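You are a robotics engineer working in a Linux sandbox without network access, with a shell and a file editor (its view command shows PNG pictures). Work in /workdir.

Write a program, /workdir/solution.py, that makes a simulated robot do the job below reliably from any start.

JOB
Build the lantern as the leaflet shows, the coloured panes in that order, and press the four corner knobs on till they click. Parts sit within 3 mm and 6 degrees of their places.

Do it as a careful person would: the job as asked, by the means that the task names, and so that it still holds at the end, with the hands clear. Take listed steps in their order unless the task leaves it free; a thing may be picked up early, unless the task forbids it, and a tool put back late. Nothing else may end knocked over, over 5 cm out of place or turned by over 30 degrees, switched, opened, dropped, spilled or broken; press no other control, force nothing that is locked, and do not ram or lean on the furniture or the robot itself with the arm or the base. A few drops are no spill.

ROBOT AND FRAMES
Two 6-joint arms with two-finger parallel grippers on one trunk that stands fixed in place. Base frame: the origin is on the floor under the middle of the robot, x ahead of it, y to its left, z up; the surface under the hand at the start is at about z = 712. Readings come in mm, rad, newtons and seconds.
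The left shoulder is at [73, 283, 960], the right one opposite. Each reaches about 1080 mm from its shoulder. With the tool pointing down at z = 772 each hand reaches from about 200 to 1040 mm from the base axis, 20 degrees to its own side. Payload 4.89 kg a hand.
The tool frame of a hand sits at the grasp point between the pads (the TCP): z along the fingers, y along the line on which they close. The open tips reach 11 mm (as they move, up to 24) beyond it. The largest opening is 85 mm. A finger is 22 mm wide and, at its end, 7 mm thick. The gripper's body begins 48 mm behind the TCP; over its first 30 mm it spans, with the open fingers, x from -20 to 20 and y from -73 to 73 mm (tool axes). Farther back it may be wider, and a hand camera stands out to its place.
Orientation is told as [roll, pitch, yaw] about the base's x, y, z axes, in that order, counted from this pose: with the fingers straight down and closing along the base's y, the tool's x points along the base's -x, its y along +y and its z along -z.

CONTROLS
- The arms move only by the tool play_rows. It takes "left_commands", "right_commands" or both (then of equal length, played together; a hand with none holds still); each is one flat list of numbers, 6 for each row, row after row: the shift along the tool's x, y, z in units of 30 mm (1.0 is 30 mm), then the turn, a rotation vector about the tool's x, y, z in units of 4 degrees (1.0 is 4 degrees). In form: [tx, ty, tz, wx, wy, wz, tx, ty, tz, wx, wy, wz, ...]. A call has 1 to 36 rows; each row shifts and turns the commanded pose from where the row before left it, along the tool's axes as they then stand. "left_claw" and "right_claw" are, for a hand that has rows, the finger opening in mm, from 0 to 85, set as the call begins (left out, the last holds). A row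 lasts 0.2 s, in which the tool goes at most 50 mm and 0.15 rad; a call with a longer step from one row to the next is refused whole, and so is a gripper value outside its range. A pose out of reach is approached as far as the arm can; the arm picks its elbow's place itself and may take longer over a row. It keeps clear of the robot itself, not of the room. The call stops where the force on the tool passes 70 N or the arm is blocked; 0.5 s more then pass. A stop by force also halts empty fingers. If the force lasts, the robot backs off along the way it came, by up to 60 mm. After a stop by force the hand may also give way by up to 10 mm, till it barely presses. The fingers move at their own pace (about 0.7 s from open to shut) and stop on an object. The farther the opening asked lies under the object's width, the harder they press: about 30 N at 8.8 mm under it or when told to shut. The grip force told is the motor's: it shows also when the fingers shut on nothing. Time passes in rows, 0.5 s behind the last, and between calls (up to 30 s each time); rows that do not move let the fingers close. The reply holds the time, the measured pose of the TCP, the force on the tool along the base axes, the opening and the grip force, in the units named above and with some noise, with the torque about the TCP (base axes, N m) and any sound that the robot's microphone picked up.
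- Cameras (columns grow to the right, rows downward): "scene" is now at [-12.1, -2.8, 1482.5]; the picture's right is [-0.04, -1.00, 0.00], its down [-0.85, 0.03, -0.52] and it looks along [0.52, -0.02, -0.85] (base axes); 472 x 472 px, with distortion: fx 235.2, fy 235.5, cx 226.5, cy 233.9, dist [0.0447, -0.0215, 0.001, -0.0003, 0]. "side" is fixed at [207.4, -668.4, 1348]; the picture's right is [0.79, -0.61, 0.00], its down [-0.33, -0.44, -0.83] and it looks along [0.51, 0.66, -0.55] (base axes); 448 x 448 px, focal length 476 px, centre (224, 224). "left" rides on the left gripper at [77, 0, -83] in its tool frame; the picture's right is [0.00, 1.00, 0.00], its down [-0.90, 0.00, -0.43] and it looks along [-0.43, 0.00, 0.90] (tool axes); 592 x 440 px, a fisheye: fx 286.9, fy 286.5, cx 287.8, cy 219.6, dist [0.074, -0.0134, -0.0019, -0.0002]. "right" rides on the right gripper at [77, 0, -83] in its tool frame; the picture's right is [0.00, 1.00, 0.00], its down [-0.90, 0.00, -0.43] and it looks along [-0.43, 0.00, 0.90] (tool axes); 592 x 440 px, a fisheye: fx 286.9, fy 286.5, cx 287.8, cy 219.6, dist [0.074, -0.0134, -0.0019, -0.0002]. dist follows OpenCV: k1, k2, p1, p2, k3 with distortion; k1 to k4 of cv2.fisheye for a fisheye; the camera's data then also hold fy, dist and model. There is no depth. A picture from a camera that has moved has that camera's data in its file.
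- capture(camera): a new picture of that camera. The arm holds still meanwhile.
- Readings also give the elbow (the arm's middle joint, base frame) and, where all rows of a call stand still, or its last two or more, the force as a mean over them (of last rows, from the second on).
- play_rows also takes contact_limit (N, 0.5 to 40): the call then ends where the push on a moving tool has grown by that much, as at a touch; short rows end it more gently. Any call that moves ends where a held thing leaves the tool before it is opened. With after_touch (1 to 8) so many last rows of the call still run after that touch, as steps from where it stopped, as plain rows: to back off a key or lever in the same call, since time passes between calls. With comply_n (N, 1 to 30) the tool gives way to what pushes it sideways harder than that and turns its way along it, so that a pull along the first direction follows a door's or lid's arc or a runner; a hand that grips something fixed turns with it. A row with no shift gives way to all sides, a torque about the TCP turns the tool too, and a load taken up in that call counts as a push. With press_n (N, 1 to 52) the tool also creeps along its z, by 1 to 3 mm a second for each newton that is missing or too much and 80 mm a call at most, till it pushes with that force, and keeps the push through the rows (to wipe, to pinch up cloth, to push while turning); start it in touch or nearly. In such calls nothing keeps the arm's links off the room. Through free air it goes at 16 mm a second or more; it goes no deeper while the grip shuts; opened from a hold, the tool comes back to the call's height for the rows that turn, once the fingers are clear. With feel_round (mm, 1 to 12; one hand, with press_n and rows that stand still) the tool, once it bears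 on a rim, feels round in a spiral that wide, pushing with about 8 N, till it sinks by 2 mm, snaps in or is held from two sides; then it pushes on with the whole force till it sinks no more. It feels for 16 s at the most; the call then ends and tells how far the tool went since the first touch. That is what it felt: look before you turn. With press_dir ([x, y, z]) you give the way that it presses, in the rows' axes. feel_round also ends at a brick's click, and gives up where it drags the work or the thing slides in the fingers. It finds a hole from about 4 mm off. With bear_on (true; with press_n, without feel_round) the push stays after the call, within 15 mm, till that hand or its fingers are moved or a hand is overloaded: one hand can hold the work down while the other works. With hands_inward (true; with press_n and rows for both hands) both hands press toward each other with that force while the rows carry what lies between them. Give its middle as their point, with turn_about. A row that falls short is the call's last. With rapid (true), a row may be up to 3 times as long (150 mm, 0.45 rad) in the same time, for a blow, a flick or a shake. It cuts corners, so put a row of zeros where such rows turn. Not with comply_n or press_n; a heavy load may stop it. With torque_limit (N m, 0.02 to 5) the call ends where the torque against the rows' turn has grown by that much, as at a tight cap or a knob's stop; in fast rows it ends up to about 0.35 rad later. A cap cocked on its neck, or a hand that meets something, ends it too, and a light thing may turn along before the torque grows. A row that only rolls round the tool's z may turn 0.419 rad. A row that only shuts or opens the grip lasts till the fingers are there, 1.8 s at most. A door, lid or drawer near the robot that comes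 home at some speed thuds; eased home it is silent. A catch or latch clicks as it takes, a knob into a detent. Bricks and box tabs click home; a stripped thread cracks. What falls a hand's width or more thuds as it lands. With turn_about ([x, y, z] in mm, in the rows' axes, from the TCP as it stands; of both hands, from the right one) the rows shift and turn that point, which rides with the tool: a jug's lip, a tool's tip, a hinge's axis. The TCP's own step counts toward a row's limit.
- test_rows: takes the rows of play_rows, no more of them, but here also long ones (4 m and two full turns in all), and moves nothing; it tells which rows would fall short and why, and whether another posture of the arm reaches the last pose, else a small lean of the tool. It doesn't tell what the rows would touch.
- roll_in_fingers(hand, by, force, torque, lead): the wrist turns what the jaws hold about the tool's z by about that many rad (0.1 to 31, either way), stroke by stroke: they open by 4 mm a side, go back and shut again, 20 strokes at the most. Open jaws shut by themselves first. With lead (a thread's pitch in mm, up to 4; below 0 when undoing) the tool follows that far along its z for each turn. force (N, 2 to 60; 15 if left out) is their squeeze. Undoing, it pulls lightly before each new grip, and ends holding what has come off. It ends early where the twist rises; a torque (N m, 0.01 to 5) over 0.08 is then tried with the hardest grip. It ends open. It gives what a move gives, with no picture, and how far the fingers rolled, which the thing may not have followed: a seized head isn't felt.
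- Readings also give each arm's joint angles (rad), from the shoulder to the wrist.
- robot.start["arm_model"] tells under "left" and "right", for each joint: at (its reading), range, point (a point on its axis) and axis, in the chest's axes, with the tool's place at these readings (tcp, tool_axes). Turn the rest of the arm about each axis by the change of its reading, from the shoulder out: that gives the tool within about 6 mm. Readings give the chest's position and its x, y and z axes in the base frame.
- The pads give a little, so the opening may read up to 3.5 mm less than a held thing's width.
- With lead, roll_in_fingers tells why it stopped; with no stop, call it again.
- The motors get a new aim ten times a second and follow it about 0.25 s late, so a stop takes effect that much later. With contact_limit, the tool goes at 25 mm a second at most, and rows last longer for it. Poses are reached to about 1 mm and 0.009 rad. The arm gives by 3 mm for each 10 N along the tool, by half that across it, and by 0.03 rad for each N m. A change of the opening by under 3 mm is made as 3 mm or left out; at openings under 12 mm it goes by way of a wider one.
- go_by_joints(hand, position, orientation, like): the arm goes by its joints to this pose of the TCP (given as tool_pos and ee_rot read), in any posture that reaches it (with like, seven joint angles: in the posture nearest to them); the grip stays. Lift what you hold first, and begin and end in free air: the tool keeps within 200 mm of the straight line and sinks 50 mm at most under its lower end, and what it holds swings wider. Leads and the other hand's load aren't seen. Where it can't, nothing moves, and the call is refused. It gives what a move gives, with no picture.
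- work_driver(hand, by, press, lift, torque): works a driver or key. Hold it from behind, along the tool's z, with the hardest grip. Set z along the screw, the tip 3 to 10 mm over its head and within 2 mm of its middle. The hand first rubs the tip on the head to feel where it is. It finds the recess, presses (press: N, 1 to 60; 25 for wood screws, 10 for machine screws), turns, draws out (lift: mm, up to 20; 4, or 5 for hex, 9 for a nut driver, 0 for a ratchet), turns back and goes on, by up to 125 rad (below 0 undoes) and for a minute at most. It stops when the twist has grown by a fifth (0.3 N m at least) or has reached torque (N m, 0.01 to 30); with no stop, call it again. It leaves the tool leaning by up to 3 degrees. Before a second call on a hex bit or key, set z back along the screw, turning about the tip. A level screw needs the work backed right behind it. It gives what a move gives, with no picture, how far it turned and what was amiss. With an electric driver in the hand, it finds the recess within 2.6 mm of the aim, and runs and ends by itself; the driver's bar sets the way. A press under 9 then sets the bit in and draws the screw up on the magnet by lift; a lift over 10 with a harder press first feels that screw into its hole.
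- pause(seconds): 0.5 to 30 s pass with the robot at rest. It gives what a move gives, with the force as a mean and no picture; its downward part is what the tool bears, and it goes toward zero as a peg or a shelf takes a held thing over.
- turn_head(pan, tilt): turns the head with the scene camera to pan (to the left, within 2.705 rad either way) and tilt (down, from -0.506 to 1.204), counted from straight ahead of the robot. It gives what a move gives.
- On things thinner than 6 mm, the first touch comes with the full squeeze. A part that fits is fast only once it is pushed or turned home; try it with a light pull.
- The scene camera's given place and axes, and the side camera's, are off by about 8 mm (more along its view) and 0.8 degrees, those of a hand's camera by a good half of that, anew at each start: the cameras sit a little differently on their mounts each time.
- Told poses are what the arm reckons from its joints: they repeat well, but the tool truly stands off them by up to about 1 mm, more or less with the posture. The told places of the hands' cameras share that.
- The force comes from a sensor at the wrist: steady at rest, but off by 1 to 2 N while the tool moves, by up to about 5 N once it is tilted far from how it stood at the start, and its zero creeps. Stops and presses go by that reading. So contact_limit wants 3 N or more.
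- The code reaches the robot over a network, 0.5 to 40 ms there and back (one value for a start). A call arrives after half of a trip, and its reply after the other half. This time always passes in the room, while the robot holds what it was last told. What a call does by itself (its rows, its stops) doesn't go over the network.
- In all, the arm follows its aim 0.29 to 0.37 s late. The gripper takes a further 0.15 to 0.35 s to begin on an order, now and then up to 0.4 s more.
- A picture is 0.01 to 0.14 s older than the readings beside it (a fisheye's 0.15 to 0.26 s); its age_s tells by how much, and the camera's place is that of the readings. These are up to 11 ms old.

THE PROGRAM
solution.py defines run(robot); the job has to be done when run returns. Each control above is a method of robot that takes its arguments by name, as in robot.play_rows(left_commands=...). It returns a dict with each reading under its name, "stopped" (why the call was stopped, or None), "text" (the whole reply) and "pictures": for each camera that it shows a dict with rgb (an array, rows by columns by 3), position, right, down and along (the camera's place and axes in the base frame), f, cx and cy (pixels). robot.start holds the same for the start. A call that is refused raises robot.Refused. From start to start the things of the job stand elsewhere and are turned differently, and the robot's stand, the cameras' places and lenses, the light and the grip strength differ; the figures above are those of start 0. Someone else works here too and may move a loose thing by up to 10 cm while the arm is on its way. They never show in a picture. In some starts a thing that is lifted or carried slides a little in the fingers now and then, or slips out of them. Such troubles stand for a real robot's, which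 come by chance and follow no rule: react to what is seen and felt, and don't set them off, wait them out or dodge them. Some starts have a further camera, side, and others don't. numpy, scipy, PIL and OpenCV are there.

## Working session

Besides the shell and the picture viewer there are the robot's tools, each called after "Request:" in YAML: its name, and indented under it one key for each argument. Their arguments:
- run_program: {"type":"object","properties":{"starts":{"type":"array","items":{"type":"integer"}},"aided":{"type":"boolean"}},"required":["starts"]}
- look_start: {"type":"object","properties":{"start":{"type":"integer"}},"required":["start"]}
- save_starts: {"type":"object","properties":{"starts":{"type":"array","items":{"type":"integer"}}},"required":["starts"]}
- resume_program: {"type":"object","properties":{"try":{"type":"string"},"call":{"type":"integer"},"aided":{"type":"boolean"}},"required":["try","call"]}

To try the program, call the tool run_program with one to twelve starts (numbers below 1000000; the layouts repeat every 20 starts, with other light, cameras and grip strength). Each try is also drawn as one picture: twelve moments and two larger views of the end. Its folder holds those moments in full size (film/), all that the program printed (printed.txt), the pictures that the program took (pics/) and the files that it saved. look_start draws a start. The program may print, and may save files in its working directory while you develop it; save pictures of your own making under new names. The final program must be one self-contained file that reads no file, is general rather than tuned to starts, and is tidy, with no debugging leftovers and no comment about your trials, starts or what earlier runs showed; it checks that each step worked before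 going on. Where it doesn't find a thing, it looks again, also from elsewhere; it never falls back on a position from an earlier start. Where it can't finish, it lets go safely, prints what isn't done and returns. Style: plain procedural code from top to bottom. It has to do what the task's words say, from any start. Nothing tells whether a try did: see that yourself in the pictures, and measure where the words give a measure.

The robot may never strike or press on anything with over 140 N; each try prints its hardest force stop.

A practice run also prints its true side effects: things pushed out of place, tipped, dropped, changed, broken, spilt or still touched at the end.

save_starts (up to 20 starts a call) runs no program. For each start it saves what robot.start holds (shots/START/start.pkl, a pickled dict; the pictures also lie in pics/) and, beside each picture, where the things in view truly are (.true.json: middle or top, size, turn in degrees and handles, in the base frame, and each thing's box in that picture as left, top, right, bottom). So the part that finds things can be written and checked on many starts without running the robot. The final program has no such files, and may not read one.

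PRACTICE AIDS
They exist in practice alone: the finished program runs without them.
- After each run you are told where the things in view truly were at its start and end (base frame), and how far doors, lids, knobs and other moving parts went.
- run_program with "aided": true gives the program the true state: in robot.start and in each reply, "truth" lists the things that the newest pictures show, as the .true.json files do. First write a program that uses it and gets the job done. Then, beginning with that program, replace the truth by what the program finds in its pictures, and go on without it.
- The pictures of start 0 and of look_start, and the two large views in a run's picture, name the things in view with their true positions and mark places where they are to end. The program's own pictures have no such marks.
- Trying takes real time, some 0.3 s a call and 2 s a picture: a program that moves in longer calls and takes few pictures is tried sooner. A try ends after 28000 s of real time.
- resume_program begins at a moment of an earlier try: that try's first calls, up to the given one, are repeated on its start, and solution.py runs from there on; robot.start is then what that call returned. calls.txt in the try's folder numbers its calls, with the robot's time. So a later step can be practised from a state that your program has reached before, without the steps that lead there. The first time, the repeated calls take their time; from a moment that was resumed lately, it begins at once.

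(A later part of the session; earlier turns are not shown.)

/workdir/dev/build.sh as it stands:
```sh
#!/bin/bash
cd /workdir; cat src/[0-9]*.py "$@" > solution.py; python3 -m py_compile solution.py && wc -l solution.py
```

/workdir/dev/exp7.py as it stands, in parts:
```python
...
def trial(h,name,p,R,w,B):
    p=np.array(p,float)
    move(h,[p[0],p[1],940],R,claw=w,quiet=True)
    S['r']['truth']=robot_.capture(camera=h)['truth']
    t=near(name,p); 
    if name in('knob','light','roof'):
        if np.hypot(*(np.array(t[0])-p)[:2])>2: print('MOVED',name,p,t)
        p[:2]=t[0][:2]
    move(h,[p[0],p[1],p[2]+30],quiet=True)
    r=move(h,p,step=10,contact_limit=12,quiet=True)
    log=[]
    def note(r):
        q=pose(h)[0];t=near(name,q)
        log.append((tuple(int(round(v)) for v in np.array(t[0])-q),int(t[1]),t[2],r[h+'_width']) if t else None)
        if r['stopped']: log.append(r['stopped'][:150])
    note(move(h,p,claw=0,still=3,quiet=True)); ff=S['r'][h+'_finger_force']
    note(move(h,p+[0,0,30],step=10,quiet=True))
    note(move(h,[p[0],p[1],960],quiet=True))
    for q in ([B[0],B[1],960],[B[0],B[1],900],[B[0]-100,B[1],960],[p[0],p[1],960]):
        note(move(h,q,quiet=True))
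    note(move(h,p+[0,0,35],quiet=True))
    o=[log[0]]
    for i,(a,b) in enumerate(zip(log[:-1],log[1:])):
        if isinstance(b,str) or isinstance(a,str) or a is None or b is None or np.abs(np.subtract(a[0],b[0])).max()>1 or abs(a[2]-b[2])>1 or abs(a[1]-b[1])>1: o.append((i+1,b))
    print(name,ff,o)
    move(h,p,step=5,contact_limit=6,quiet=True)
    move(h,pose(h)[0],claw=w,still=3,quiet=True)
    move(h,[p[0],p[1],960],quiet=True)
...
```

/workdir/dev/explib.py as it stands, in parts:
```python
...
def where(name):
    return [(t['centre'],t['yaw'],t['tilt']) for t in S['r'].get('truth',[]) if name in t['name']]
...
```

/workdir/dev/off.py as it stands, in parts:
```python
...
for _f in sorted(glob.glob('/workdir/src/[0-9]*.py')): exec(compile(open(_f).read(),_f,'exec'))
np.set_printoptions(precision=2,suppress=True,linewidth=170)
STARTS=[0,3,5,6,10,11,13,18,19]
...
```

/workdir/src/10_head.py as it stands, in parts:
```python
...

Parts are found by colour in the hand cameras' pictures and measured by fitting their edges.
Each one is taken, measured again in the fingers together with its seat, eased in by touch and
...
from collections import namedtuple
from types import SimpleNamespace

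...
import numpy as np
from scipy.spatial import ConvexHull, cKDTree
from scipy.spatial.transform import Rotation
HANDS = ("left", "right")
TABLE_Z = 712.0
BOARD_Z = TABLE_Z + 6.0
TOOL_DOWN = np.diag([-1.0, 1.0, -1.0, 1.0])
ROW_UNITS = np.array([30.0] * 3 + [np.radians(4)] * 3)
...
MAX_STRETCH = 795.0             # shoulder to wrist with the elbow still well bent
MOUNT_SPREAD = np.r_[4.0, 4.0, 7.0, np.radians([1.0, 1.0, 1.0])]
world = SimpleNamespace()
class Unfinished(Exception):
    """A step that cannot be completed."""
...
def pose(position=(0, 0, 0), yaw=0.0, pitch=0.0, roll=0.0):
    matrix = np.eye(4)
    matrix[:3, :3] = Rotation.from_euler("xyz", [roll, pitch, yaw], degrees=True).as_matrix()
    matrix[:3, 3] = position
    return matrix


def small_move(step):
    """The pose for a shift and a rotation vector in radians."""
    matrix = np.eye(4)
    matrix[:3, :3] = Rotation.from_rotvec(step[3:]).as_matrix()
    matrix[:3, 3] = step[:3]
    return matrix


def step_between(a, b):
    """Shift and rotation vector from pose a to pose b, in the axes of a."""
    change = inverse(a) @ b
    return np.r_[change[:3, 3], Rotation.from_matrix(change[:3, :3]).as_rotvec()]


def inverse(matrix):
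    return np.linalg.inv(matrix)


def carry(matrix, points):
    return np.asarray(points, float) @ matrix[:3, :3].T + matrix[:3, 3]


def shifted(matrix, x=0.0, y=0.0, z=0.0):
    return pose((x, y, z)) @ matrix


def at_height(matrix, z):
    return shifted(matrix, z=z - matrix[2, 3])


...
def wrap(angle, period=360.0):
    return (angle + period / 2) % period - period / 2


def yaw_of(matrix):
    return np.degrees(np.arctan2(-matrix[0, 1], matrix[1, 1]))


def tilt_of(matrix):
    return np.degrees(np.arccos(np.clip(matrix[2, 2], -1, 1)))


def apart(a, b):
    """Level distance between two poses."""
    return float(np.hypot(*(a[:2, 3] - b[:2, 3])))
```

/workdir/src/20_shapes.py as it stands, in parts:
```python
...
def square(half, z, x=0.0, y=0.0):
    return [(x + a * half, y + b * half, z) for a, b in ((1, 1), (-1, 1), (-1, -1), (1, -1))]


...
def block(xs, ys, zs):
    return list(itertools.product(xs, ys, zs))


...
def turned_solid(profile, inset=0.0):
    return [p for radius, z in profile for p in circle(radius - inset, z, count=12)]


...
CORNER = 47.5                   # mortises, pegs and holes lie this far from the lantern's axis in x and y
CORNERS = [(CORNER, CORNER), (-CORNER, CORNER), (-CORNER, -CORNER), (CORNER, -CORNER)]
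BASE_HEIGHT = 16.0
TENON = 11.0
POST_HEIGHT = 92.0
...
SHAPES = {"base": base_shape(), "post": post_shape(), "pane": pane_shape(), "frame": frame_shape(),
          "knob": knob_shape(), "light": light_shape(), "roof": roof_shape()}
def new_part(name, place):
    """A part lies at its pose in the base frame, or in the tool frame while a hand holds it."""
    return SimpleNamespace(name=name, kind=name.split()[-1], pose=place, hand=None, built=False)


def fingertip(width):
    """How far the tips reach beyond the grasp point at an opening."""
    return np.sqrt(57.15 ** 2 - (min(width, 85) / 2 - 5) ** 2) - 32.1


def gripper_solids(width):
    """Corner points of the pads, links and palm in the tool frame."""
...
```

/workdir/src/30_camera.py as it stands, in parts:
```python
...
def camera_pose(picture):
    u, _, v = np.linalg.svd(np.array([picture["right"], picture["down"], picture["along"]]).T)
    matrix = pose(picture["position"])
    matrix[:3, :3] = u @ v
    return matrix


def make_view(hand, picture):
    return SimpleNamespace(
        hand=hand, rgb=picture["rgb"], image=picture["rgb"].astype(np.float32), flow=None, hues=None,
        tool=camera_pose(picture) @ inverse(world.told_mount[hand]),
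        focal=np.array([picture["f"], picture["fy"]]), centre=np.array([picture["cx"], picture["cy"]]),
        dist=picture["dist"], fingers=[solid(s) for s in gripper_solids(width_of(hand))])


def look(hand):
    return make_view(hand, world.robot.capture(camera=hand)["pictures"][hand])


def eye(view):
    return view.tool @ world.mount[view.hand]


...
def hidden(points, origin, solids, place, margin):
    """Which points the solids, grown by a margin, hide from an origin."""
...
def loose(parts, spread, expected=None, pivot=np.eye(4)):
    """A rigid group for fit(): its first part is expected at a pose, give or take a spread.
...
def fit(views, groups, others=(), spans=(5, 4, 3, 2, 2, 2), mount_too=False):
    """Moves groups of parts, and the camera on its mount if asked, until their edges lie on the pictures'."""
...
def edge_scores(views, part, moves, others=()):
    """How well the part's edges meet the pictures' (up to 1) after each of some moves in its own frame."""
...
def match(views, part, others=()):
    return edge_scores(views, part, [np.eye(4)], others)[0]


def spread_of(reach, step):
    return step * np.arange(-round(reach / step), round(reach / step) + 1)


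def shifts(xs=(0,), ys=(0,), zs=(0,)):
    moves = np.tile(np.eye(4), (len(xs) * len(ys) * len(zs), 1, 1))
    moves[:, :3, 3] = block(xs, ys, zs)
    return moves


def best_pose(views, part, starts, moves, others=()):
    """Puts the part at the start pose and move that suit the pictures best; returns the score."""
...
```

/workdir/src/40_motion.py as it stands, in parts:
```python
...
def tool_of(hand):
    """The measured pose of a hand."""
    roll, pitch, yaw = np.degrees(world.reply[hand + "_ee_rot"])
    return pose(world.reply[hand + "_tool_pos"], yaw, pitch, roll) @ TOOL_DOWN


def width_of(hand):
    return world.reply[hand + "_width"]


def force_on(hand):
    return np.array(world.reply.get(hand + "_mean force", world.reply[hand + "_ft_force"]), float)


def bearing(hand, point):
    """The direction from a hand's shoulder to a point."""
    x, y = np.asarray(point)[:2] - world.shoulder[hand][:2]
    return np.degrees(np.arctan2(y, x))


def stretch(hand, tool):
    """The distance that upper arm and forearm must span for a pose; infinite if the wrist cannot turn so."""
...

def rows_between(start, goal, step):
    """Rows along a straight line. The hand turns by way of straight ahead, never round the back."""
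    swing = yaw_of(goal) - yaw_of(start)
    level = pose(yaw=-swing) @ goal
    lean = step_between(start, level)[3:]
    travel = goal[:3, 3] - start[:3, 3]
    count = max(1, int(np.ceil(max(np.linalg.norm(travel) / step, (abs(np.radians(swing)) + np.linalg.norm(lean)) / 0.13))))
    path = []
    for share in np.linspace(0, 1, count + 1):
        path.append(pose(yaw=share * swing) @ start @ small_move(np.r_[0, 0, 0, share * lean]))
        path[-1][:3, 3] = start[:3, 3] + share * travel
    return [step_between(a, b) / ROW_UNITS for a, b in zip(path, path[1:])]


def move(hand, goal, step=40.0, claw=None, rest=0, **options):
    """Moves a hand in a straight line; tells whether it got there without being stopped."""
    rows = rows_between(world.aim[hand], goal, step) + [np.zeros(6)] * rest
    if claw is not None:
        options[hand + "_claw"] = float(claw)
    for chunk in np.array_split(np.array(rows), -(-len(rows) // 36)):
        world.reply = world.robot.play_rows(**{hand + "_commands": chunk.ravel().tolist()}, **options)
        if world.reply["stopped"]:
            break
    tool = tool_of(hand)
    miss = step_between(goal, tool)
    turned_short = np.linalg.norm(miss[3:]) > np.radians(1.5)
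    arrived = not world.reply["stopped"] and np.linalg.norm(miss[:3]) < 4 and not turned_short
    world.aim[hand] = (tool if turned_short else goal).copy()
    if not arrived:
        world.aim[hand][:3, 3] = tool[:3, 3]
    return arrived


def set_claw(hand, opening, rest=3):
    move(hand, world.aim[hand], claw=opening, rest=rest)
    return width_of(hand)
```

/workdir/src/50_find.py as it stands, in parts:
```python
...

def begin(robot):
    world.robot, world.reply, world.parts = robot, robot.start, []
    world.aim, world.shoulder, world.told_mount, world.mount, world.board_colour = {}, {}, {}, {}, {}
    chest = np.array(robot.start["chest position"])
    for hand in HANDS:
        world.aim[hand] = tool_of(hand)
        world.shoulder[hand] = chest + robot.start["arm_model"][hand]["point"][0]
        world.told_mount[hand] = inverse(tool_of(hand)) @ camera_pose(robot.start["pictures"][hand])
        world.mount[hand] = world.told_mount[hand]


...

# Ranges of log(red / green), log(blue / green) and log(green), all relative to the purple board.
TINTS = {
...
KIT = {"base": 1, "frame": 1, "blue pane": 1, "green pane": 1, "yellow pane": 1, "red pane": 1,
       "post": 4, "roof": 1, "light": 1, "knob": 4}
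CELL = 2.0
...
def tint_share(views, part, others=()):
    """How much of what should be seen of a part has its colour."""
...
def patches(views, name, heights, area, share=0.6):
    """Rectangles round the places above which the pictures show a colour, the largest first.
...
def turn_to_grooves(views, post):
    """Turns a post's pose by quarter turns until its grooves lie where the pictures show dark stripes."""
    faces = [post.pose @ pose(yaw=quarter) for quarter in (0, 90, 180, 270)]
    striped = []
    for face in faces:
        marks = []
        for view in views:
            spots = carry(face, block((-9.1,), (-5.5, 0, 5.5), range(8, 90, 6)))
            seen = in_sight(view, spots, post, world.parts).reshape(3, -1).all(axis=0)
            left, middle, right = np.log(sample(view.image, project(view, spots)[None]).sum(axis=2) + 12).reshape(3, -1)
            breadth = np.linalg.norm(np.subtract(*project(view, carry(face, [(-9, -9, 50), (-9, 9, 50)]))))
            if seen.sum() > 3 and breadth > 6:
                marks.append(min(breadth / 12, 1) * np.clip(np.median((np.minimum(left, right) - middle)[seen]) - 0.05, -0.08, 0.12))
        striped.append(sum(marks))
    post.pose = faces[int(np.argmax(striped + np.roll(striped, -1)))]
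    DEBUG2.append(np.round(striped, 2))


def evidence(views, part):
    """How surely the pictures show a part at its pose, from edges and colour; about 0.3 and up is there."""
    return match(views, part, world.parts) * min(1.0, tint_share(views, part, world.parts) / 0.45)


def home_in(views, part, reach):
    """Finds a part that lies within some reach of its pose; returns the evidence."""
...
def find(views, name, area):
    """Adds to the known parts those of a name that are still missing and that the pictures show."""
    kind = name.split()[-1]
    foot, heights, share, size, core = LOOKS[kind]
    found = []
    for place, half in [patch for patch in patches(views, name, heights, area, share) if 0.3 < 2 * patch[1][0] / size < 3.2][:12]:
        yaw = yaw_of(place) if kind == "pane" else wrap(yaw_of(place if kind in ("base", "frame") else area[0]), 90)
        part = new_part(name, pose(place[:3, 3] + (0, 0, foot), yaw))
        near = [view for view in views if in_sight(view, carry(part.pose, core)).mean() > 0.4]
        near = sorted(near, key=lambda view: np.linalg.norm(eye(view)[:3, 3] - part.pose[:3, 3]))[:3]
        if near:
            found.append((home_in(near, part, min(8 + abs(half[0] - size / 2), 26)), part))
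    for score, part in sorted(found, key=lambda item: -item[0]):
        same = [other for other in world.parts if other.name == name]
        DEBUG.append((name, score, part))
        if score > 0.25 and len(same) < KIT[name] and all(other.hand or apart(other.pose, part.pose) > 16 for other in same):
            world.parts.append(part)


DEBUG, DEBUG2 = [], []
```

```bash
cd /workdir
python3 - <<'EOF'
s=open('src/50_find.py').read()
a=s.index("def begin(");b=s.index("# Ranges of log")
s=s[:a]+s[b:]
s=s.replace("    DEBUG2.append(np.round(striped, 2))\n","    note('grooves', np.round(striped, 2))\n")
a=s.index("    for score, part in sorted(found")
s=s[:a]+'''    for score, part in sorted(found, key=lambda item: -item[0]):
        middle = carry(part.pose, [np.mean(core, axis=0)])
        taken = any(hidden(middle, middle[0] + (0, 0, 300), SHAPES[other.kind].solids, other.pose, 4)[0]
                    for other in world.parts if other.kind != "base" and not other.hand)
        if score > 0.27 and not taken and len(parts_named(name)) < KIT[name]:
            note('found', name, round(score, 2), P(part.pose))
            world.parts.append(part)


def parts_named(name):
    return [part for part in world.parts if part.name == name]


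'''
open('src/50_find.py','w').write(s)

s=open('src/10_head.py').read()
s+='''def upright(matrix):
    return pose(matrix[:3, 3], yaw_of(matrix))


'''
open('src/10_head.py','w').write(s)
EOF
cat > src/55_plan.py <<'EOF'
# ---------------------------------------------------------------- choosing hand, grasp and way

# centre: the point between the pads; depth: how far the tips may reach below it; width and opening of the jaws;
# turns about the part's z and pitches about the closing line that it may be taken at.
Grip = namedtuple("Grip", "centre depths width opening turns pitches")
QUARTERS, ALL_ROUND = range(0, 360, 90), range(0, 360, 15)
GRIPS = {
    "post": Grip((0, 0, 76), (20,), 18.0, 38, QUARTERS, (0, 10, -10, 20, -20)),
    "pane": Grip((0, 0, 72), (18,), 3.0, 24, (0, 180), (0, 10, -10)),
    "frame": Grip((0, 44, 4.5), (10, 3.5), 32.0, 54, QUARTERS, (0,)),
    "light": Grip((0, 0, 12), (6,), 38.0, 58, ALL_ROUND, (0, 12, -12)),
    "knob": Grip((0, 0, 10.5), (8.5, 6), 19.0, 36, ALL_ROUND, (0, 12, -12, 24, -24)),
    "roof": Grip((0, 0, 43), (18.5,), 20.0, 44, ALL_ROUND, (0,)),
}
MAP_CORNER, MAP_CELLS = np.array([200.0, -850.0]), (500, 850)
TRAVEL_FLOOR = TABLE_Z + 75     # nothing travels level lower than this


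def surface_points(corners, spacing=6.0):
    corners = np.array(corners, float)
    points = []
    for a, b, c in corners[ConvexHull(corners).simplices]:
        count = int(np.ceil(max(np.linalg.norm([a - b, b - c, c - a], axis=1)) / spacing))
        points += [a + ((b - a) * i + (c - a) * j) / count for i in range(count + 1) for j in range(count + 1 - i)]
    points = np.array(points)
    return points[np.unique(np.round(points / (0.7 * spacing)), axis=0, return_index=True)[1]].tolist() + corners.tolist()


@lru_cache(maxsize=None)
def hand_points(*widths):
    """Points all over the hand at some openings, in the tool frame."""
    housing = [turned_solid([(41, -88), (41, -230)]), block((20, 99), (-17, 17), (-78, -122)),
               block((-58, -20), (-19, 19), (-78, -122)), block((-20, 20), (-40, 40), (-47, -60))]
    pieces = housing + [piece for width in widths for piece in gripper_solids(width)]
    return np.array([point for piece in pieces for point in surface_points(piece)])


@lru_cache(maxsize=None)
def part_points(kind):
    return np.array([point for piece in SHAPES[kind].solids for point in surface_points(piece.corners)])


def holder_of(part):
    """The stand, rails or stops that a part of the kit rests in at first."""
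    place = at_height(upright(part.pose), BOARD_Z)
    if part.kind == "frame":
        place = pose(place[:3, 3], yaw_of(the("base").pose))
        return [carry(place, block((-62, 62), (26 * side, 34 * side), (0, 7.5))) for side in (1, -1)]
    sizes = {"post": (13, 13, 12), "pane": (36, 10, 19), "base": (72, 72, 12)}
    if part.kind not in sizes:
        return []
    x, y, z = sizes[part.kind]
    return [carry(place, block((-x, x), (-y, y), (0, z)))]


def the(name):
    return parts_named(name)[0]


def height_maps(without=None):
    """The heights of all that stands on the table, widened by a small and by a comfortable margin."""
    board, half = world.board
    things = [carry(board, square(1, 0) * np.r_[half, 0])] + world.holders
    things += [carry(part.pose, piece.corners) for part in world.parts if part is not without and not part.hand
               for piece in SHAPES[part.kind].solids]
    heights = np.full(MAP_CELLS, TABLE_Z, np.float32)
    for corners in sorted(things, key=lambda corners: corners[:, 2].max()):
        hull = cv2.convexHull(np.round((corners[:, :2] - MAP_CORNER)[:, ::-1] / CELL * 16).astype(np.int32))
        cv2.fillConvexPoly(heights, hull, float(corners[:, 2].max()), shift=4)
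    cells = np.dstack([*np.indices(MAP_CELLS) * CELL + MAP_CORNER[:, None, None], np.zeros(MAP_CELLS)])
    behind, aside, _ = carry(inverse(upright(the("base").pose)), cells).transpose(2, 0, 1)
    leaflet = np.where((behind > 100) & (np.abs(aside) < 214), np.minimum(TABLE_Z + 22 + 1.7 * (behind - 100), 990), 0)
    backing = np.where((behind > 125) & (np.abs(aside) < 240), np.minimum(TABLE_Z + 10 + 1.7 * (behind - 125), 990), 0)
    wall = np.where(behind > 270, 1400, 0)
    heights = np.maximum.reduce([heights, leaflet, backing, wall]).astype(np.float32)
    return [cv2.dilate(heights, cv2.getStructuringElement(cv2.MORPH_ELLIPSE, (size, size))) for size in (3, 9)]


def headroom(heights, points):
    cells = np.clip(np.round((points[:, :2] - MAP_CORNER) / CELL).astype(int), 0, np.array(MAP_CELLS) - 1)
    return float(np.min(points[:, 2] - heights[cells[:, 0], cells[:, 1]]))


def effort(hand, tool, points, maps, rise):
    """How awkward a pose is for a hand that comes to it from above; infinite if it cannot be taken."""
    reach = stretch(hand, tool)
    if reach > MAX_STRETCH or stretch(hand, shifted(tool, z=rise)) > MAX_STRETCH + 8 or abs(yaw_of(tool)) > 150:
        return np.inf
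    tight, roomy = (headroom(heights, carry(tool, points)) for heights in maps)
    if tight < 0.3:
        return np.inf
    return (0.15 * max(0, reach - 750) + 0.2 * tilt_of(tool @ TOOL_DOWN) + 4 * (roomy < 0.3)
            + 0.015 * abs(yaw_of(tool) - bearing(hand, tool[:3, 3])))


def grasps_of(kind):
    """Each way to take a part: its drawback, and the pad centre and the tool as poses in the part's frame."""
    grip = GRIPS[kind]
    for turn, pitch, depth in itertools.product(grip.turns, grip.pitches, grip.depths):
        centre = pose(yaw=turn) @ pose(grip.centre, pitch=pitch) @ TOOL_DOWN
        aside = np.clip(pitch / 5, -6, 6) if kind in ("knob", "light") else 0
        beyond = min(depth, (depth - (11 - abs(aside)) * np.sin(np.radians(abs(pitch)))) / np.cos(np.radians(pitch)))
        yield grip.depths[0] - depth, centre, centre @ pose((aside, 0, beyond - fingertip(grip.width)))


def plan(part, goals, hands=HANDS):
    """The easiest hand, grasp and goal for bringing a part to one of some goals, or None."""
    maps, grip = height_maps(part), GRIPS[part.kind]
    points = hand_points(grip.width, grip.opening)
    rise = 135 if part.kind in ("post", "pane", "light", "frame") else 50
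    options = [(drawback + effort(hand, part.pose @ tool, points, maps, 130), hand, centre, tool)
               for drawback, centre, tool in grasps_of(part.kind) for hand in hands]
    best = SimpleNamespace(cost=np.inf)
    for cost, hand, centre, tool in sorted(options, key=lambda option: option[0]):
        for index, goal in enumerate(goals if cost < best.cost else ()):
            total = cost + effort(hand, goal @ tool, points, maps, rise)
            if total < best.cost:
                best = SimpleNamespace(cost=total, hand=hand, centre=centre, tool=tool, goal=index)
    return best if best.cost < np.inf else None


def held_by(hand):
    return next((part for part in world.parts if part.hand == hand), None)


def travel(hand, goal, claw=None):
    """Goes straight up, across above everything in the way, and straight down to a pose."""
    start, load = world.aim[hand], held_by(hand)
    points = hand_points(round(width_of(hand)), round(width_of(hand) if claw is None else claw))
    if load:
        points = np.vstack([points, carry(load.pose, part_points(load.kind))])
    heights = np.maximum(height_maps()[1] + 12, TRAVEL_FLOOR)
    level = max(start[2, 3], goal[2, 3])
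    level -= min(0, *(headroom(heights, carry(tool, points)) for tool in path(at_height(start, level), at_height(goal, level), 8)))
    if level > start[2, 3] + 1 and not move(hand, at_height(start, level), 25):
        return False
    if level < goal[2, 3] + 1:
        return move(hand, goal, claw=claw, rest=1)
    return move(hand, at_height(goal, level), claw=claw) and move(hand, goal, 25, rest=1)


def park(hand):
    place = pose((450, 500 if hand == "left" else -500, 1000)) @ TOOL_DOWN
    if apart(world.aim[hand], place) > 5:
        travel(hand, place)


def call_up(hand):
    """Makes room for a hand."""
    park("right" if hand == "left" else "left")


def viewpoint(hand, target, yaw, height, lean=0.0, towards=0.0, ahead=20.0):
    """A tool pose at a height from which the camera sees a target, `ahead` degrees off the fingers' line."""
    tool = pose(yaw=towards, pitch=-lean) @ pose(yaw=yaw - towards) @ TOOL_DOWN
    camera = carry(tool, world.mount[hand][:3, 3])
    ray = tool[:3, :3] @ (-np.sin(np.radians(ahead)), 0, np.cos(np.radians(ahead)))
    tool[:3, 3] = target - camera + ray * (height + camera[2] - target[2]) / ray[2]
    return tool


def look_at(hand, target, yaw, height, lean=0.0, towards=None, ahead=20.0, claw=85):
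    """A picture of a target, with the hand leaning outwards as far as its reach needs; None if it cannot."""
    towards = bearing(hand, target) if towards is None else towards
    for more in (0, 8, 16, 24, 32):
        tool = viewpoint(hand, target, yaw, height, lean + more, towards, ahead)
        if stretch(hand, tool) < MAX_STRETCH:
            call_up(hand)
            return look(hand) if travel(hand, tool, claw) else None
    return None


EOF
cat > src/60_survey.py <<'EOF'
# ---------------------------------------------------------------- getting to know the table

def begin(robot):
    world.robot, world.reply, world.parts, world.holders = robot, robot.start, [], []
    world.aim, world.shoulder, world.told_mount, world.mount, world.board_colour = {}, {}, {}, {}, {}
    for hand in HANDS:
        world.aim[hand] = tool_of(hand)
        world.shoulder[hand] = np.add(robot.start["chest position"], robot.start["arm_model"][hand]["point"][0])
        world.told_mount[hand] = inverse(tool_of(hand)) @ camera_pose(robot.start["pictures"][hand])
        world.mount[hand] = world.told_mount[hand]


def find_board(views):
    found = patches(views, "board", (0,), (pose((650, 0, 0)), np.array([400, 750])))
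    if found and found[0][1][0] > 250 and found[0][1][1] > 80:
        world.board = found[0]
        return True
    return False


def work_area():
    """The board and a wide margin round it, short of the leaflet behind."""
    board, half = world.board
    return pose(board[:3, 3] - (60, 0, 0), wrap(yaw_of(board), 90)), half[::-1] + (100, 160)


def overview(back=20.0):
    """Pictures of the whole board from high up, two by each hand."""
    board, half = world.board
    views = []
    for hand, aside in (("left", 0.4), ("right", -0.68), ("left", 0.92), ("right", -0.13)):
        place = pose(board[:3, 3] + (-back, aside * half[0], 0)) @ TOOL_DOWN
        if move(hand, at_height(place, 1000), claw=85, rest=1):
            views.append(look(hand))
    return views


def calibrate(hand, far_views):
    """Finds how the camera really sits on the hand, from pictures of the base at different attitudes."""
    base = the("base")
    ahead = bearing(hand, base.pose[:3, 3])
    stances = ((0, 0, ahead), (ahead + 70, 12, ahead), (ahead, 22, ahead + 60), (ahead, 22, ahead - 60), (ahead - 70, 12, ahead))
    views = [look_at(hand, base.pose[:3, 3], yaw, 875, lean, towards, 22) for yaw, lean, towards in stances]
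    views, seen = [view for view in views if view], []
    for view in views:
        guess = new_part("base", base.pose)
        best_pose([view], guess, [base.pose], shifts(spread_of(20, 2), spread_of(20, 2), spread_of(16, 4)))
        fit([view], [loose([guess], (10, 10, 10, 2, 2, 3))])
        if match([view], guess) > 0.5:
            seen.append((view, inverse(eye(view)) @ guess.pose))
    if len(seen) < 3:
        raise Unfinished(f"the {hand} camera could not be calibrated on the base")

    def disagreement(steps):
        place, mount = base.pose @ small_move(steps[:6]), world.told_mount[hand] @ small_move(steps[6:])
        gaps = [step_between(place, view.tool @ mount @ relative) * (1, 1, 1, 60, 60, 60) for view, relative in seen]
        return np.concatenate([*gaps, 0.3 * steps[6:] / MOUNT_SPREAD])

    steps = least_squares(disagreement, np.zeros(12), loss="soft_l1").x
    base.pose, world.mount[hand] = base.pose @ small_move(steps[:6]), world.told_mount[hand] @ small_move(steps[6:])
    views = [view for view, _ in seen] + [view for view in far_views if view.hand == hand]
    level = at_height(upright(base.pose), BOARD_Z + BASE_HEIGHT)
    fit(views, [loose([base], (5, 5, 1, 0.2, 0.2, 2), level)], spans=(5, 4, 3, 2, 2), mount_too=True)
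    note('calibrated', hand, len(seen), D(world.told_mount[hand], world.mount[hand]), P(base.pose))
    return views[:1]


def survey():
    """Finds the board, calibrates both cameras on the base and finds every part."""
    views = [make_view(hand, world.robot.start["pictures"][hand]) for hand in HANDS]
    for x in (None, 550, 700):
        for hand, y in (("left", 200), ("right", -300)) if x else ():
            move(hand, pose((x, y, 1050)) @ TOOL_DOWN, rest=1)
            views.append(look(hand))
        if find_board(views):
            break
    else:
        raise Unfinished("the board is not in sight")
    for back in (20, 90, -30):
        views += overview(back)
        find_board(views)
        find(views, "base", work_area())
        if parts_named("base"):
            break
    else:
        raise Unfinished("the lantern's base is not in sight")
    the("base").built = True
    for hand in HANDS[::-1]:
        views += calibrate(hand, views)
    find_board(views)
    for name in KIT:
        search(name, views)
    world.holders = [piece for part in world.parts for piece in holder_of(part)]


def search(name, views):
    board, half = world.board
    if len(parts_named(name)) < KIT[name]:
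        find(views, name, (board, half - 8) if name == "post" else work_area())


EOF
cat > src/70_handle.py <<'EOF'
# ---------------------------------------------------------------- taking and placing

def built_parts():
    return [part for part in world.parts if part.built]


def settle(hand, goal, point, tolerance=0.3):
    """Nudges a hand until a point of the tool frame stands right above or below where a goal pose has it."""
    move(hand, goal, 5)
    for _ in range(4):
        miss = carry(goal, point) - carry(tool_of(hand), point)
        note('  settle', miss)
        if np.abs(miss[:2]).max() < tolerance:
            break
        move(hand, shifted(world.aim[hand], *miss[:2]), 5)


def measure_loose(views, part, reach):
    """Measures a part that is not yet built in; tells whether it is really there."""
    score = home_in(views, part, reach)
    if part.kind == "post":
        turn_to_grooves(views, part)
    note(' loose', part.name, round(score, 2), P(part.pose))
    if tilt_of(part.pose) < 4.5:
        part.pose = upright(part.pose)
    return score > 0.33


def measure_held(views, part, grasp):
    """Measures where a part sits in the fingers, after whatever sliding and turning; returns the evidence."""
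    expected, others = part.pose, [other for other in world.parts if other is not part]
    pivot = grasp.centre
    turns = spread_of(12, 2) if part.kind == "roof" else (0,)
    swings = [pose(pitch=pitch) for pitch in spread_of(9, 1.5)]
    moves = np.array([pivot @ slide @ swing @ inverse(pivot) for slide in shifts(spread_of(2, 1), spread_of(1, 1), np.arange(-2, 19)) for swing in swings])
    drift = np.linalg.norm(carry(pivot, np.zeros(3)) - (moves @ pivot)[:, :3, 3], axis=1) + np.array([tilt_of(m) for m in moves])
    results = []
    for turn in turns:
        part.pose = expected @ pose(yaw=turn)
        scores = edge_scores(views, part, moves) - 0.004 * drift
        results.append((scores.max(), part.pose @ moves[scores.argmax()]))
    part.pose = max(results, key=lambda result: result[0])[1]
    flat = part.kind in ("post", "pane", "frame")
    spread = (1.0, 1.0, 1.5, 0.5 if flat else 2, 1.5, 0.7 if flat else 4)
    fit(views, [loose([part], spread, pivot=pivot)], spans=(4, 3, 2, 2, 2))
    score = match(views, part) * min(1.0, tint_share(views, part) / 0.4)
    note(' held', part.name, round(score, 2), D(inverse(grasp.tool) @ pivot, part.pose @ pivot))
    return score


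def measure_lantern(views, reach=0.0):
    """Measures the lantern as built so far, all in one."""
    parts = built_parts()
    before = parts[0].pose
    fit(views, [loose(parts, (1.0, 1.0, 0.7, 0.1, 0.1, 0.4))], world.parts, spans=(4, 3, 2, 2))
    note(' lantern', D(before, parts[0].pose), [round(match(views, part, world.parts), 2) for part in parts])


def take(part, goals):
    """Picks a part up in a way that suits one of the goals; returns the grasp, or None if it was not taken."""
    grip = GRIPS[part.kind]
    for _ in range(3):
        grasp, planned_for = plan(part, goals), part.pose
        if grasp is None:
            return None
        hand = grasp.hand
        note('take', part.name, hand, round(grasp.cost, 1), P(part.pose @ grasp.tool @ TOOL_DOWN), '->', P(goals[grasp.goal] @ grasp.tool @ TOOL_DOWN))
        call_up(hand)
        if not travel(hand, shifted(part.pose @ grasp.tool, z=65), grip.opening):
            return None
        views = [look(hand)]
        if not measure_loose(views, part, 8):
            return None
        change = step_between(planned_for, part.pose)
        if np.linalg.norm(change[:3]) < 8 and np.linalg.norm(change[3:]) < np.radians(8):
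            break
    move(hand, at_height(part.pose @ grasp.tool, world.aim[hand][2, 3]))
    if move(hand, shifted(part.pose @ grasp.tool, z=12), 5, rest=1, contact_limit=8):
        views.append(look(hand))
        if measure_loose(views, part, 3):
            settle(hand, shifted(part.pose @ grasp.tool, z=5), np.zeros(3), 0.5)
            if not move(hand, at_height(world.aim[hand], (part.pose @ grasp.tool)[2, 3]), 2, contact_limit=6):
                move(hand, shifted(world.aim[hand], z=1))
            before = inverse(tool_of(hand)) @ part.pose
            width = set_claw(hand, 36 if part.kind == "light" else 0, 4)
            note(' gripped', width, world.reply[hand + "_finger_force"], force_on(hand), D(inverse(grasp.tool) @ grasp.centre, before @ grasp.centre))
            if abs(width - grip.width) < 2.5:
                slip = step_between(inverse(grasp.tool) @ grasp.centre, before @ grasp.centre)
                part.hand = hand
                part.pose = inverse(grasp.tool) @ grasp.centre @ pose((slip[0], 0, slip[2])) @ inverse(grasp.centre)
                move(hand, shifted(world.aim[hand], z=26), 4)
                return grasp
            set_claw(hand, grip.opening)
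    move(hand, shifted(world.aim[hand], z=65), 20)
    return None


def feel_in(hand, part, goal, entry, play):
    """Lowers a held part until it has entered its seat, trying the likeliest places round the measured one."""
    offsets = np.dstack(np.meshgrid(*[spread_of(3, 0.1)] * 2, indexing="ij"))
    distance = np.linalg.norm(offsets, axis=2)
    belief = np.exp(-0.5 * (distance / 0.5) ** 2) + 0.05 * np.exp(-0.5 * (distance / 1.2) ** 2)
    for attempt in range(14):
        chance = cv2.GaussianBlur(belief, (0, 0), 7 * play)
        offset = offsets[np.unravel_index(chance.argmax(), chance.shape)]
        settle(hand, shifted(goal, *offset, entry + 2.5) @ inverse(part.pose), part.pose[:3, 3])
        free = move(hand, shifted(world.aim[hand], z=-6.5), 0.8, contact_limit=4)
        reached = (tool_of(hand) @ part.pose)[:3, 3] - goal[:3, 3]
        note('  probe', offset, free, reached - (0, 0, entry), force_on(hand), D(goal, tool_of(hand) @ part.pose)[3:])
        if reached[2] < entry - 2.5:
            return True
        belief *= 1 - 0.8 * np.exp(-(np.abs(offsets - reached[:2]).max(axis=2) / play) ** 4)
        move(hand, shifted(world.aim[hand], z=2.5), 5)
    return False


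def let_go(hand, part):
    part.pose, part.hand = tool_of(hand) @ part.pose, None
    set_claw(hand, GRIPS[part.kind].opening)
    move(hand, shifted(world.aim[hand], z=50), 15, rest=1)


def install(part, seats, entry, play):
    """Takes a part and puts it on one of its seats, which are poses in the frame of the base."""
    base = the("base")
    grasp = take(part, [base.pose @ seat for seat in seats])
    if grasp is None:
        raise Unfinished("not taken " + part.name)
    hand, seat = grasp.hand, seats[grasp.goal]
    travel(hand, shifted(base.pose @ seat @ grasp.tool, z=entry + 20))
    views = [look(hand)]
    measure_held(views, part, grasp)
    measure_lantern(views)
    keep(part.name + '_a', views[0])
    move(hand, shifted(base.pose @ seat @ inverse(part.pose), z=entry + 5), 10, rest=1, contact_limit=6)
    views = [look(hand)]
    measure_held(views, part, grasp)
    measure_lantern(views)
    keep(part.name + '_b', views[0])
    goal = base.pose @ seat
    if not feel_in(hand, part, goal, entry, play):
        raise Unfinished("not in " + part.name)
    left = (tool_of(hand) @ part.pose)[2, 3] - goal[2, 3]
    if left > 6:
        move(hand, shifted(world.aim[hand], z=4 - left), 4, contact_limit=8)
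    left = (tool_of(hand) @ part.pose)[2, 3] - goal[2, 3]
    free = move(hand, shifted(world.aim[hand], z=-left - 2.5), 1, contact_limit=5)
    note(' seated', free, D(goal, tool_of(hand) @ part.pose), force_on(hand), world.reply.get('sound'))
    let_go(hand, part)
    part.pose, part.built = goal, True
    view = look(hand)
    fit([view], [loose([part], (1, 1, 1, 1, 1, 2))], world.parts)
    note(' check', round(evidence([view], part), 2), D(goal, part.pose))
    keep(part.name + '_c', view)
    part.pose = goal


EOF
cat > src/80_steps.py <<'EOF'
# ---------------------------------------------------------------- the leaflet's steps

def read_grooves():
    """A close look at the posts from both sides, to see which way their grooves face."""
    posts = parts_named("post")
    middle = np.mean([post.pose[:3, 3] for post in posts], axis=0) + (0, 0, 50)
    hand = min(HANDS, key=lambda hand: np.linalg.norm(middle - world.shoulder[hand]))
    views = [look_at(hand, middle + (0, aside, 0), 0, 885, ahead=24) for aside in (70, -70)]
    for post in posts:
        for _ in range(2):
            measure_loose([view for view in views if view], post, 5)


def stand_posts():
    seats = [pose((x, y, 0), 90 * quarter) for quarter, (x, y) in enumerate(CORNERS)]
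    read_grooves()
    while seats:
        posts = [post for post in parts_named("post") if not post.built]
        plans = [[plan(post, [the("base").pose @ seat]) for seat in seats] for post in posts]
        costs = np.array([[option.cost if option else 1e3 for option in row] for row in plans])
        pairs = list(zip(*linear_sum_assignment(costs)))
        post, seat = max(pairs, key=lambda pair: seats[pair[1]][0, 3] - 0.1 * posts[pair[0]].pose[0, 3])
        install(posts[post], [seats.pop(seat)], TENON, 0.5)


def turns_of(seat, turns):
    return [seat @ pose(yaw=turn) for turn in turns]


PANES = (("blue pane", 0), ("green pane", -90), ("yellow pane", 180), ("red pane", 90))


def build():
    stand_posts()
    mark('posts')
    install(the("light"), turns_of(pose((0, 0, -4)), ALL_ROUND), 4, 1.2)
    mark('light')
    for name, side in PANES:
        install(the(name), turns_of(pose(yaw=side) @ pose((0, CORNER, 0)), (0, 180)), POST_HEIGHT, 0.6)
    mark('panes')
    install(the("frame"), turns_of(pose((0, 0, POST_HEIGHT)), QUARTERS), 16, 1.8)
    mark('frame')


def run(robot):
    begin(robot)
    survey()
    mark('survey')
    build()
EOF
python3 - <<'EOF'
s=open('/workdir/src/10_head.py').read()
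s=s.replace("from types import","from functools import lru_cache\nfrom types import").replace("from scipy.spatial import","from scipy.optimize import least_squares, linear_sum_assignment\nfrom scipy.spatial import")
open('/workdir/src/10_head.py','w').write(s)
s=open('/workdir/src/40_motion.py').read()
a=s.index("def rows_between");b=s.index("def move(")
s=s[:a]+'''def path(start, goal, step):
    """Poses along a straight line. The hand turns by way of straight ahead, never round the back."""
    swing = yaw_of(goal) - yaw_of(start)
    lean = step_between(start, pose(yaw=-swing) @ goal)[3:]
    way = goal[:3, 3] - start[:3, 3]
    count = max(1, int(np.ceil(max(np.linalg.norm(way) / step, (abs(np.radians(swing)) + np.linalg.norm(lean)) / 0.13))))
    poses = []
    for share in np.linspace(0, 1, count + 1):
        poses.append(pose(yaw=share * swing) @ start @ small_move(np.r_[0, 0, 0, share * lean]))
        poses[-1][:3, 3] = start[:3, 3] + share * way
    return poses


'''+s[b:]
s=s.replace("    rows = rows_between(world.aim[hand], goal, step) + [np.zeros(6)] * rest","    poses = path(world.aim[hand], goal, step)\n    rows = [step_between(a, b) / ROW_UNITS for a, b in zip(poses, poses[1:])] + [np.zeros(6)] * rest")
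open('/workdir/src/40_motion.py','w').write(s)
EOF
cat > dev/hook.py <<'EOF'

# ---- dev hooks
import pickle, os, time, traceback
np.set_printoptions(precision=2,suppress=True,linewidth=200)
LOG=open('log.txt','w')
CALLS=[0]
def note(*a):
    print(f"[{CALLS[0]}]",*[round(float(x),2) if isinstance(x,(float,np.floating)) else [round(float(y),2) for y in x] if isinstance(x,list) and x and isinstance(x[0],(float,np.floating)) else x for x in a],file=LOG,flush=True)
def P(T):
    r,p,y=Rotation.from_matrix(T[:3,:3]).as_euler('xyz',degrees=True); return np.round(np.r_[T[:3,3],r,p,y],1)
def D(a,b):
    s=step_between(a,b); return np.round(np.r_[s[:3],np.degrees(s[3:])],2)
def state(): return {k:v for k,v in vars(world).items() if k not in('robot','reply')}
def keep(name,view):
    v=SimpleNamespace(**{**vars(view),'image':None,'flow':None,'hues':None})
    pickle.dump((v,state()),open(f"k{CALLS[0]:03d}_{name.replace(' ','_')}.pkl",'wb'))
def mark(name):
    note('MARK',name,'t',world.reply['t'],'cpu',round(time.process_time()))
    pickle.dump(state(),open(f'state_{name}.pkl','wb'))
class Spy:
    def __init__(s,r): s.r=r; s.start=r.start; s.Refused=r.Refused
    def __getattr__(s,n):
        f=getattr(s.r,n)
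        def g(**k):
            CALLS[0]+=1
            o=f(**k)
            extra={a:b for a,b in o.items() if a not in s.start and not any(w in a for w in('joints allow','mean force','mean torque','stopped','text'))}
            if n!='capture' and (extra or (o['stopped'] and 'contact_limit' not in k)): note('  !!',str(o['stopped'])[:150],str(extra)[:200])
            return o
        return g
_run=run
def run(robot):
    robot=Spy(robot)
    if 'RESUME' in globals():
        world.robot,world.reply=robot,robot.start
        vars(world).update(pickle.loads(RESUME)); CALLS[0]=RESUME_CALL
        resumed()
    else: _run(robot)
EOF
sed -i 's/^np.set_printoptions/def note(*a): pass\ndef keep(*a): pass\nnp.set_printoptions/' dev/off.py
dev/build.sh dev/hook.py
```

```text
1226 solution.py
```

Request:
run_program:
  starts: [0]
  aided: true

```text
start 0: the program crashed; ended at 347 s after 247 calls; force stops 0; side effects: none; picture: runs/013_start0/film.png
truly, at the start (base frame, mm): grooved lantern post middle [775.0, 280.0, 778.0], turned -90.0 degrees; grooved lantern post middle [775.0, 210.0, 778.0], turned -90.0 degrees; grooved lantern post middle [700.0, 280.0, 778.0], turned 0.0 degrees; grooved lantern post middle [700.0, 210.0, 778.0], turned 0.0 degrees; red resin pane middle [779.0, -355.0, 763.0], turned -90.0 degrees; yellow resin pane middle [709.0, -220.0, 763.0], turned -90.0 degrees; green resin pane middle [779.0, -220.0, 763.0], turned -90.0 degrees; blue resin pane middle [709.0, -355.0, 763.0], turned -90.0 degrees; battery tea light middle [519.0, -17.0, 735.0], turned -168.0 degrees; lantern top frame middle [590.0, -220.0, 730.0], turned -90.0 degrees; copper lantern roof middle [627.0, -359.0, 744.0], turned -115.0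 degrees; corner knob middle [707.0, 165.0, 728.0], turned 160.0 degrees; corner knob middle [570.0, 167.0, 728.0], turned -77.0 degrees; corner knob middle [817.0, 213.0, 722.0], turned -170.0 degrees; corner knob middle [565.0, 264.0, 728.0], turned -115.0 degrees; lantern base middle [705.0, -50.0, 726.0], turned -90.0 degrees
truly, at the end (base frame, mm): grooved lantern post middle [752.0, -97.0, 782.0], turned -90.0 degrees; grooved lantern post middle [658.0, -97.0, 782.0], turned 180.0 degrees; grooved lantern post middle [752.0, -3.0, 782.0], turned 0.0 degrees; grooved lantern post middle [658.0, -3.0, 782.0], turned 90.0 degrees; red resin pane middle [779.0, -355.0, 763.0], turned -90.0 degrees; yellow resin pane middle [709.0, -220.0, 763.0], turned -90.0 degrees; green resin pane middle [779.0, -220.0, 763.0], turned -90.0 degrees; blue resin pane middle [709.0, -355.0, 763.0], turned -90.0 degrees; battery tea light middle [705.0, -50.0, 747.0], turned 146.0 degrees; lantern top frame middle [590.0, -220.0, 730.0], turned -90.0 degrees; copper lantern roof middle [627.0, -359.0, 744.0], turned -115.0 degrees; corner knob middle [707.0, 165.0, 728.0], turned 160.0 degrees; corner knob middle [570.0, 167.0, 728.0], turned -77.0 degrees; corner knob middle [817.0, 213.0, 722.0], turned -170.0 degrees; corner knob middle [565.0, 264.0, 728.0], turned -115.0 degrees; coloured pencil middle [1010.0, -363.0, 1020.0], turned -167.0 degrees
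Traceback (most recent call last):
  File "solution.py", line 1226, in run
    else: _run(robot)
          ~~~~^^^^^^^
  File "solution.py", line 1188, in run
    build()
    ~~~~~^^
  File "solution.py", line 1178, in build
    install(the(name), turns_of(pose(yaw=side) @ pose((0, CORNER, 0)), (0, 180)), POST_HEIGHT, 0.6)
    ~~~~~~~^^^^^^^^^^^^^^^^^^^^^^^^^^^^^^^^^^^^^^^^^^^^^^^^^^^^^^^^^^^^^^^^^^^^^^^^^^^^^^^^^^^^^^^^
  File "solution.py", line 1110, in install
    raise Unfinished("not taken " + part.name)
<run_path>.Unfinished: not taken blue pane
```

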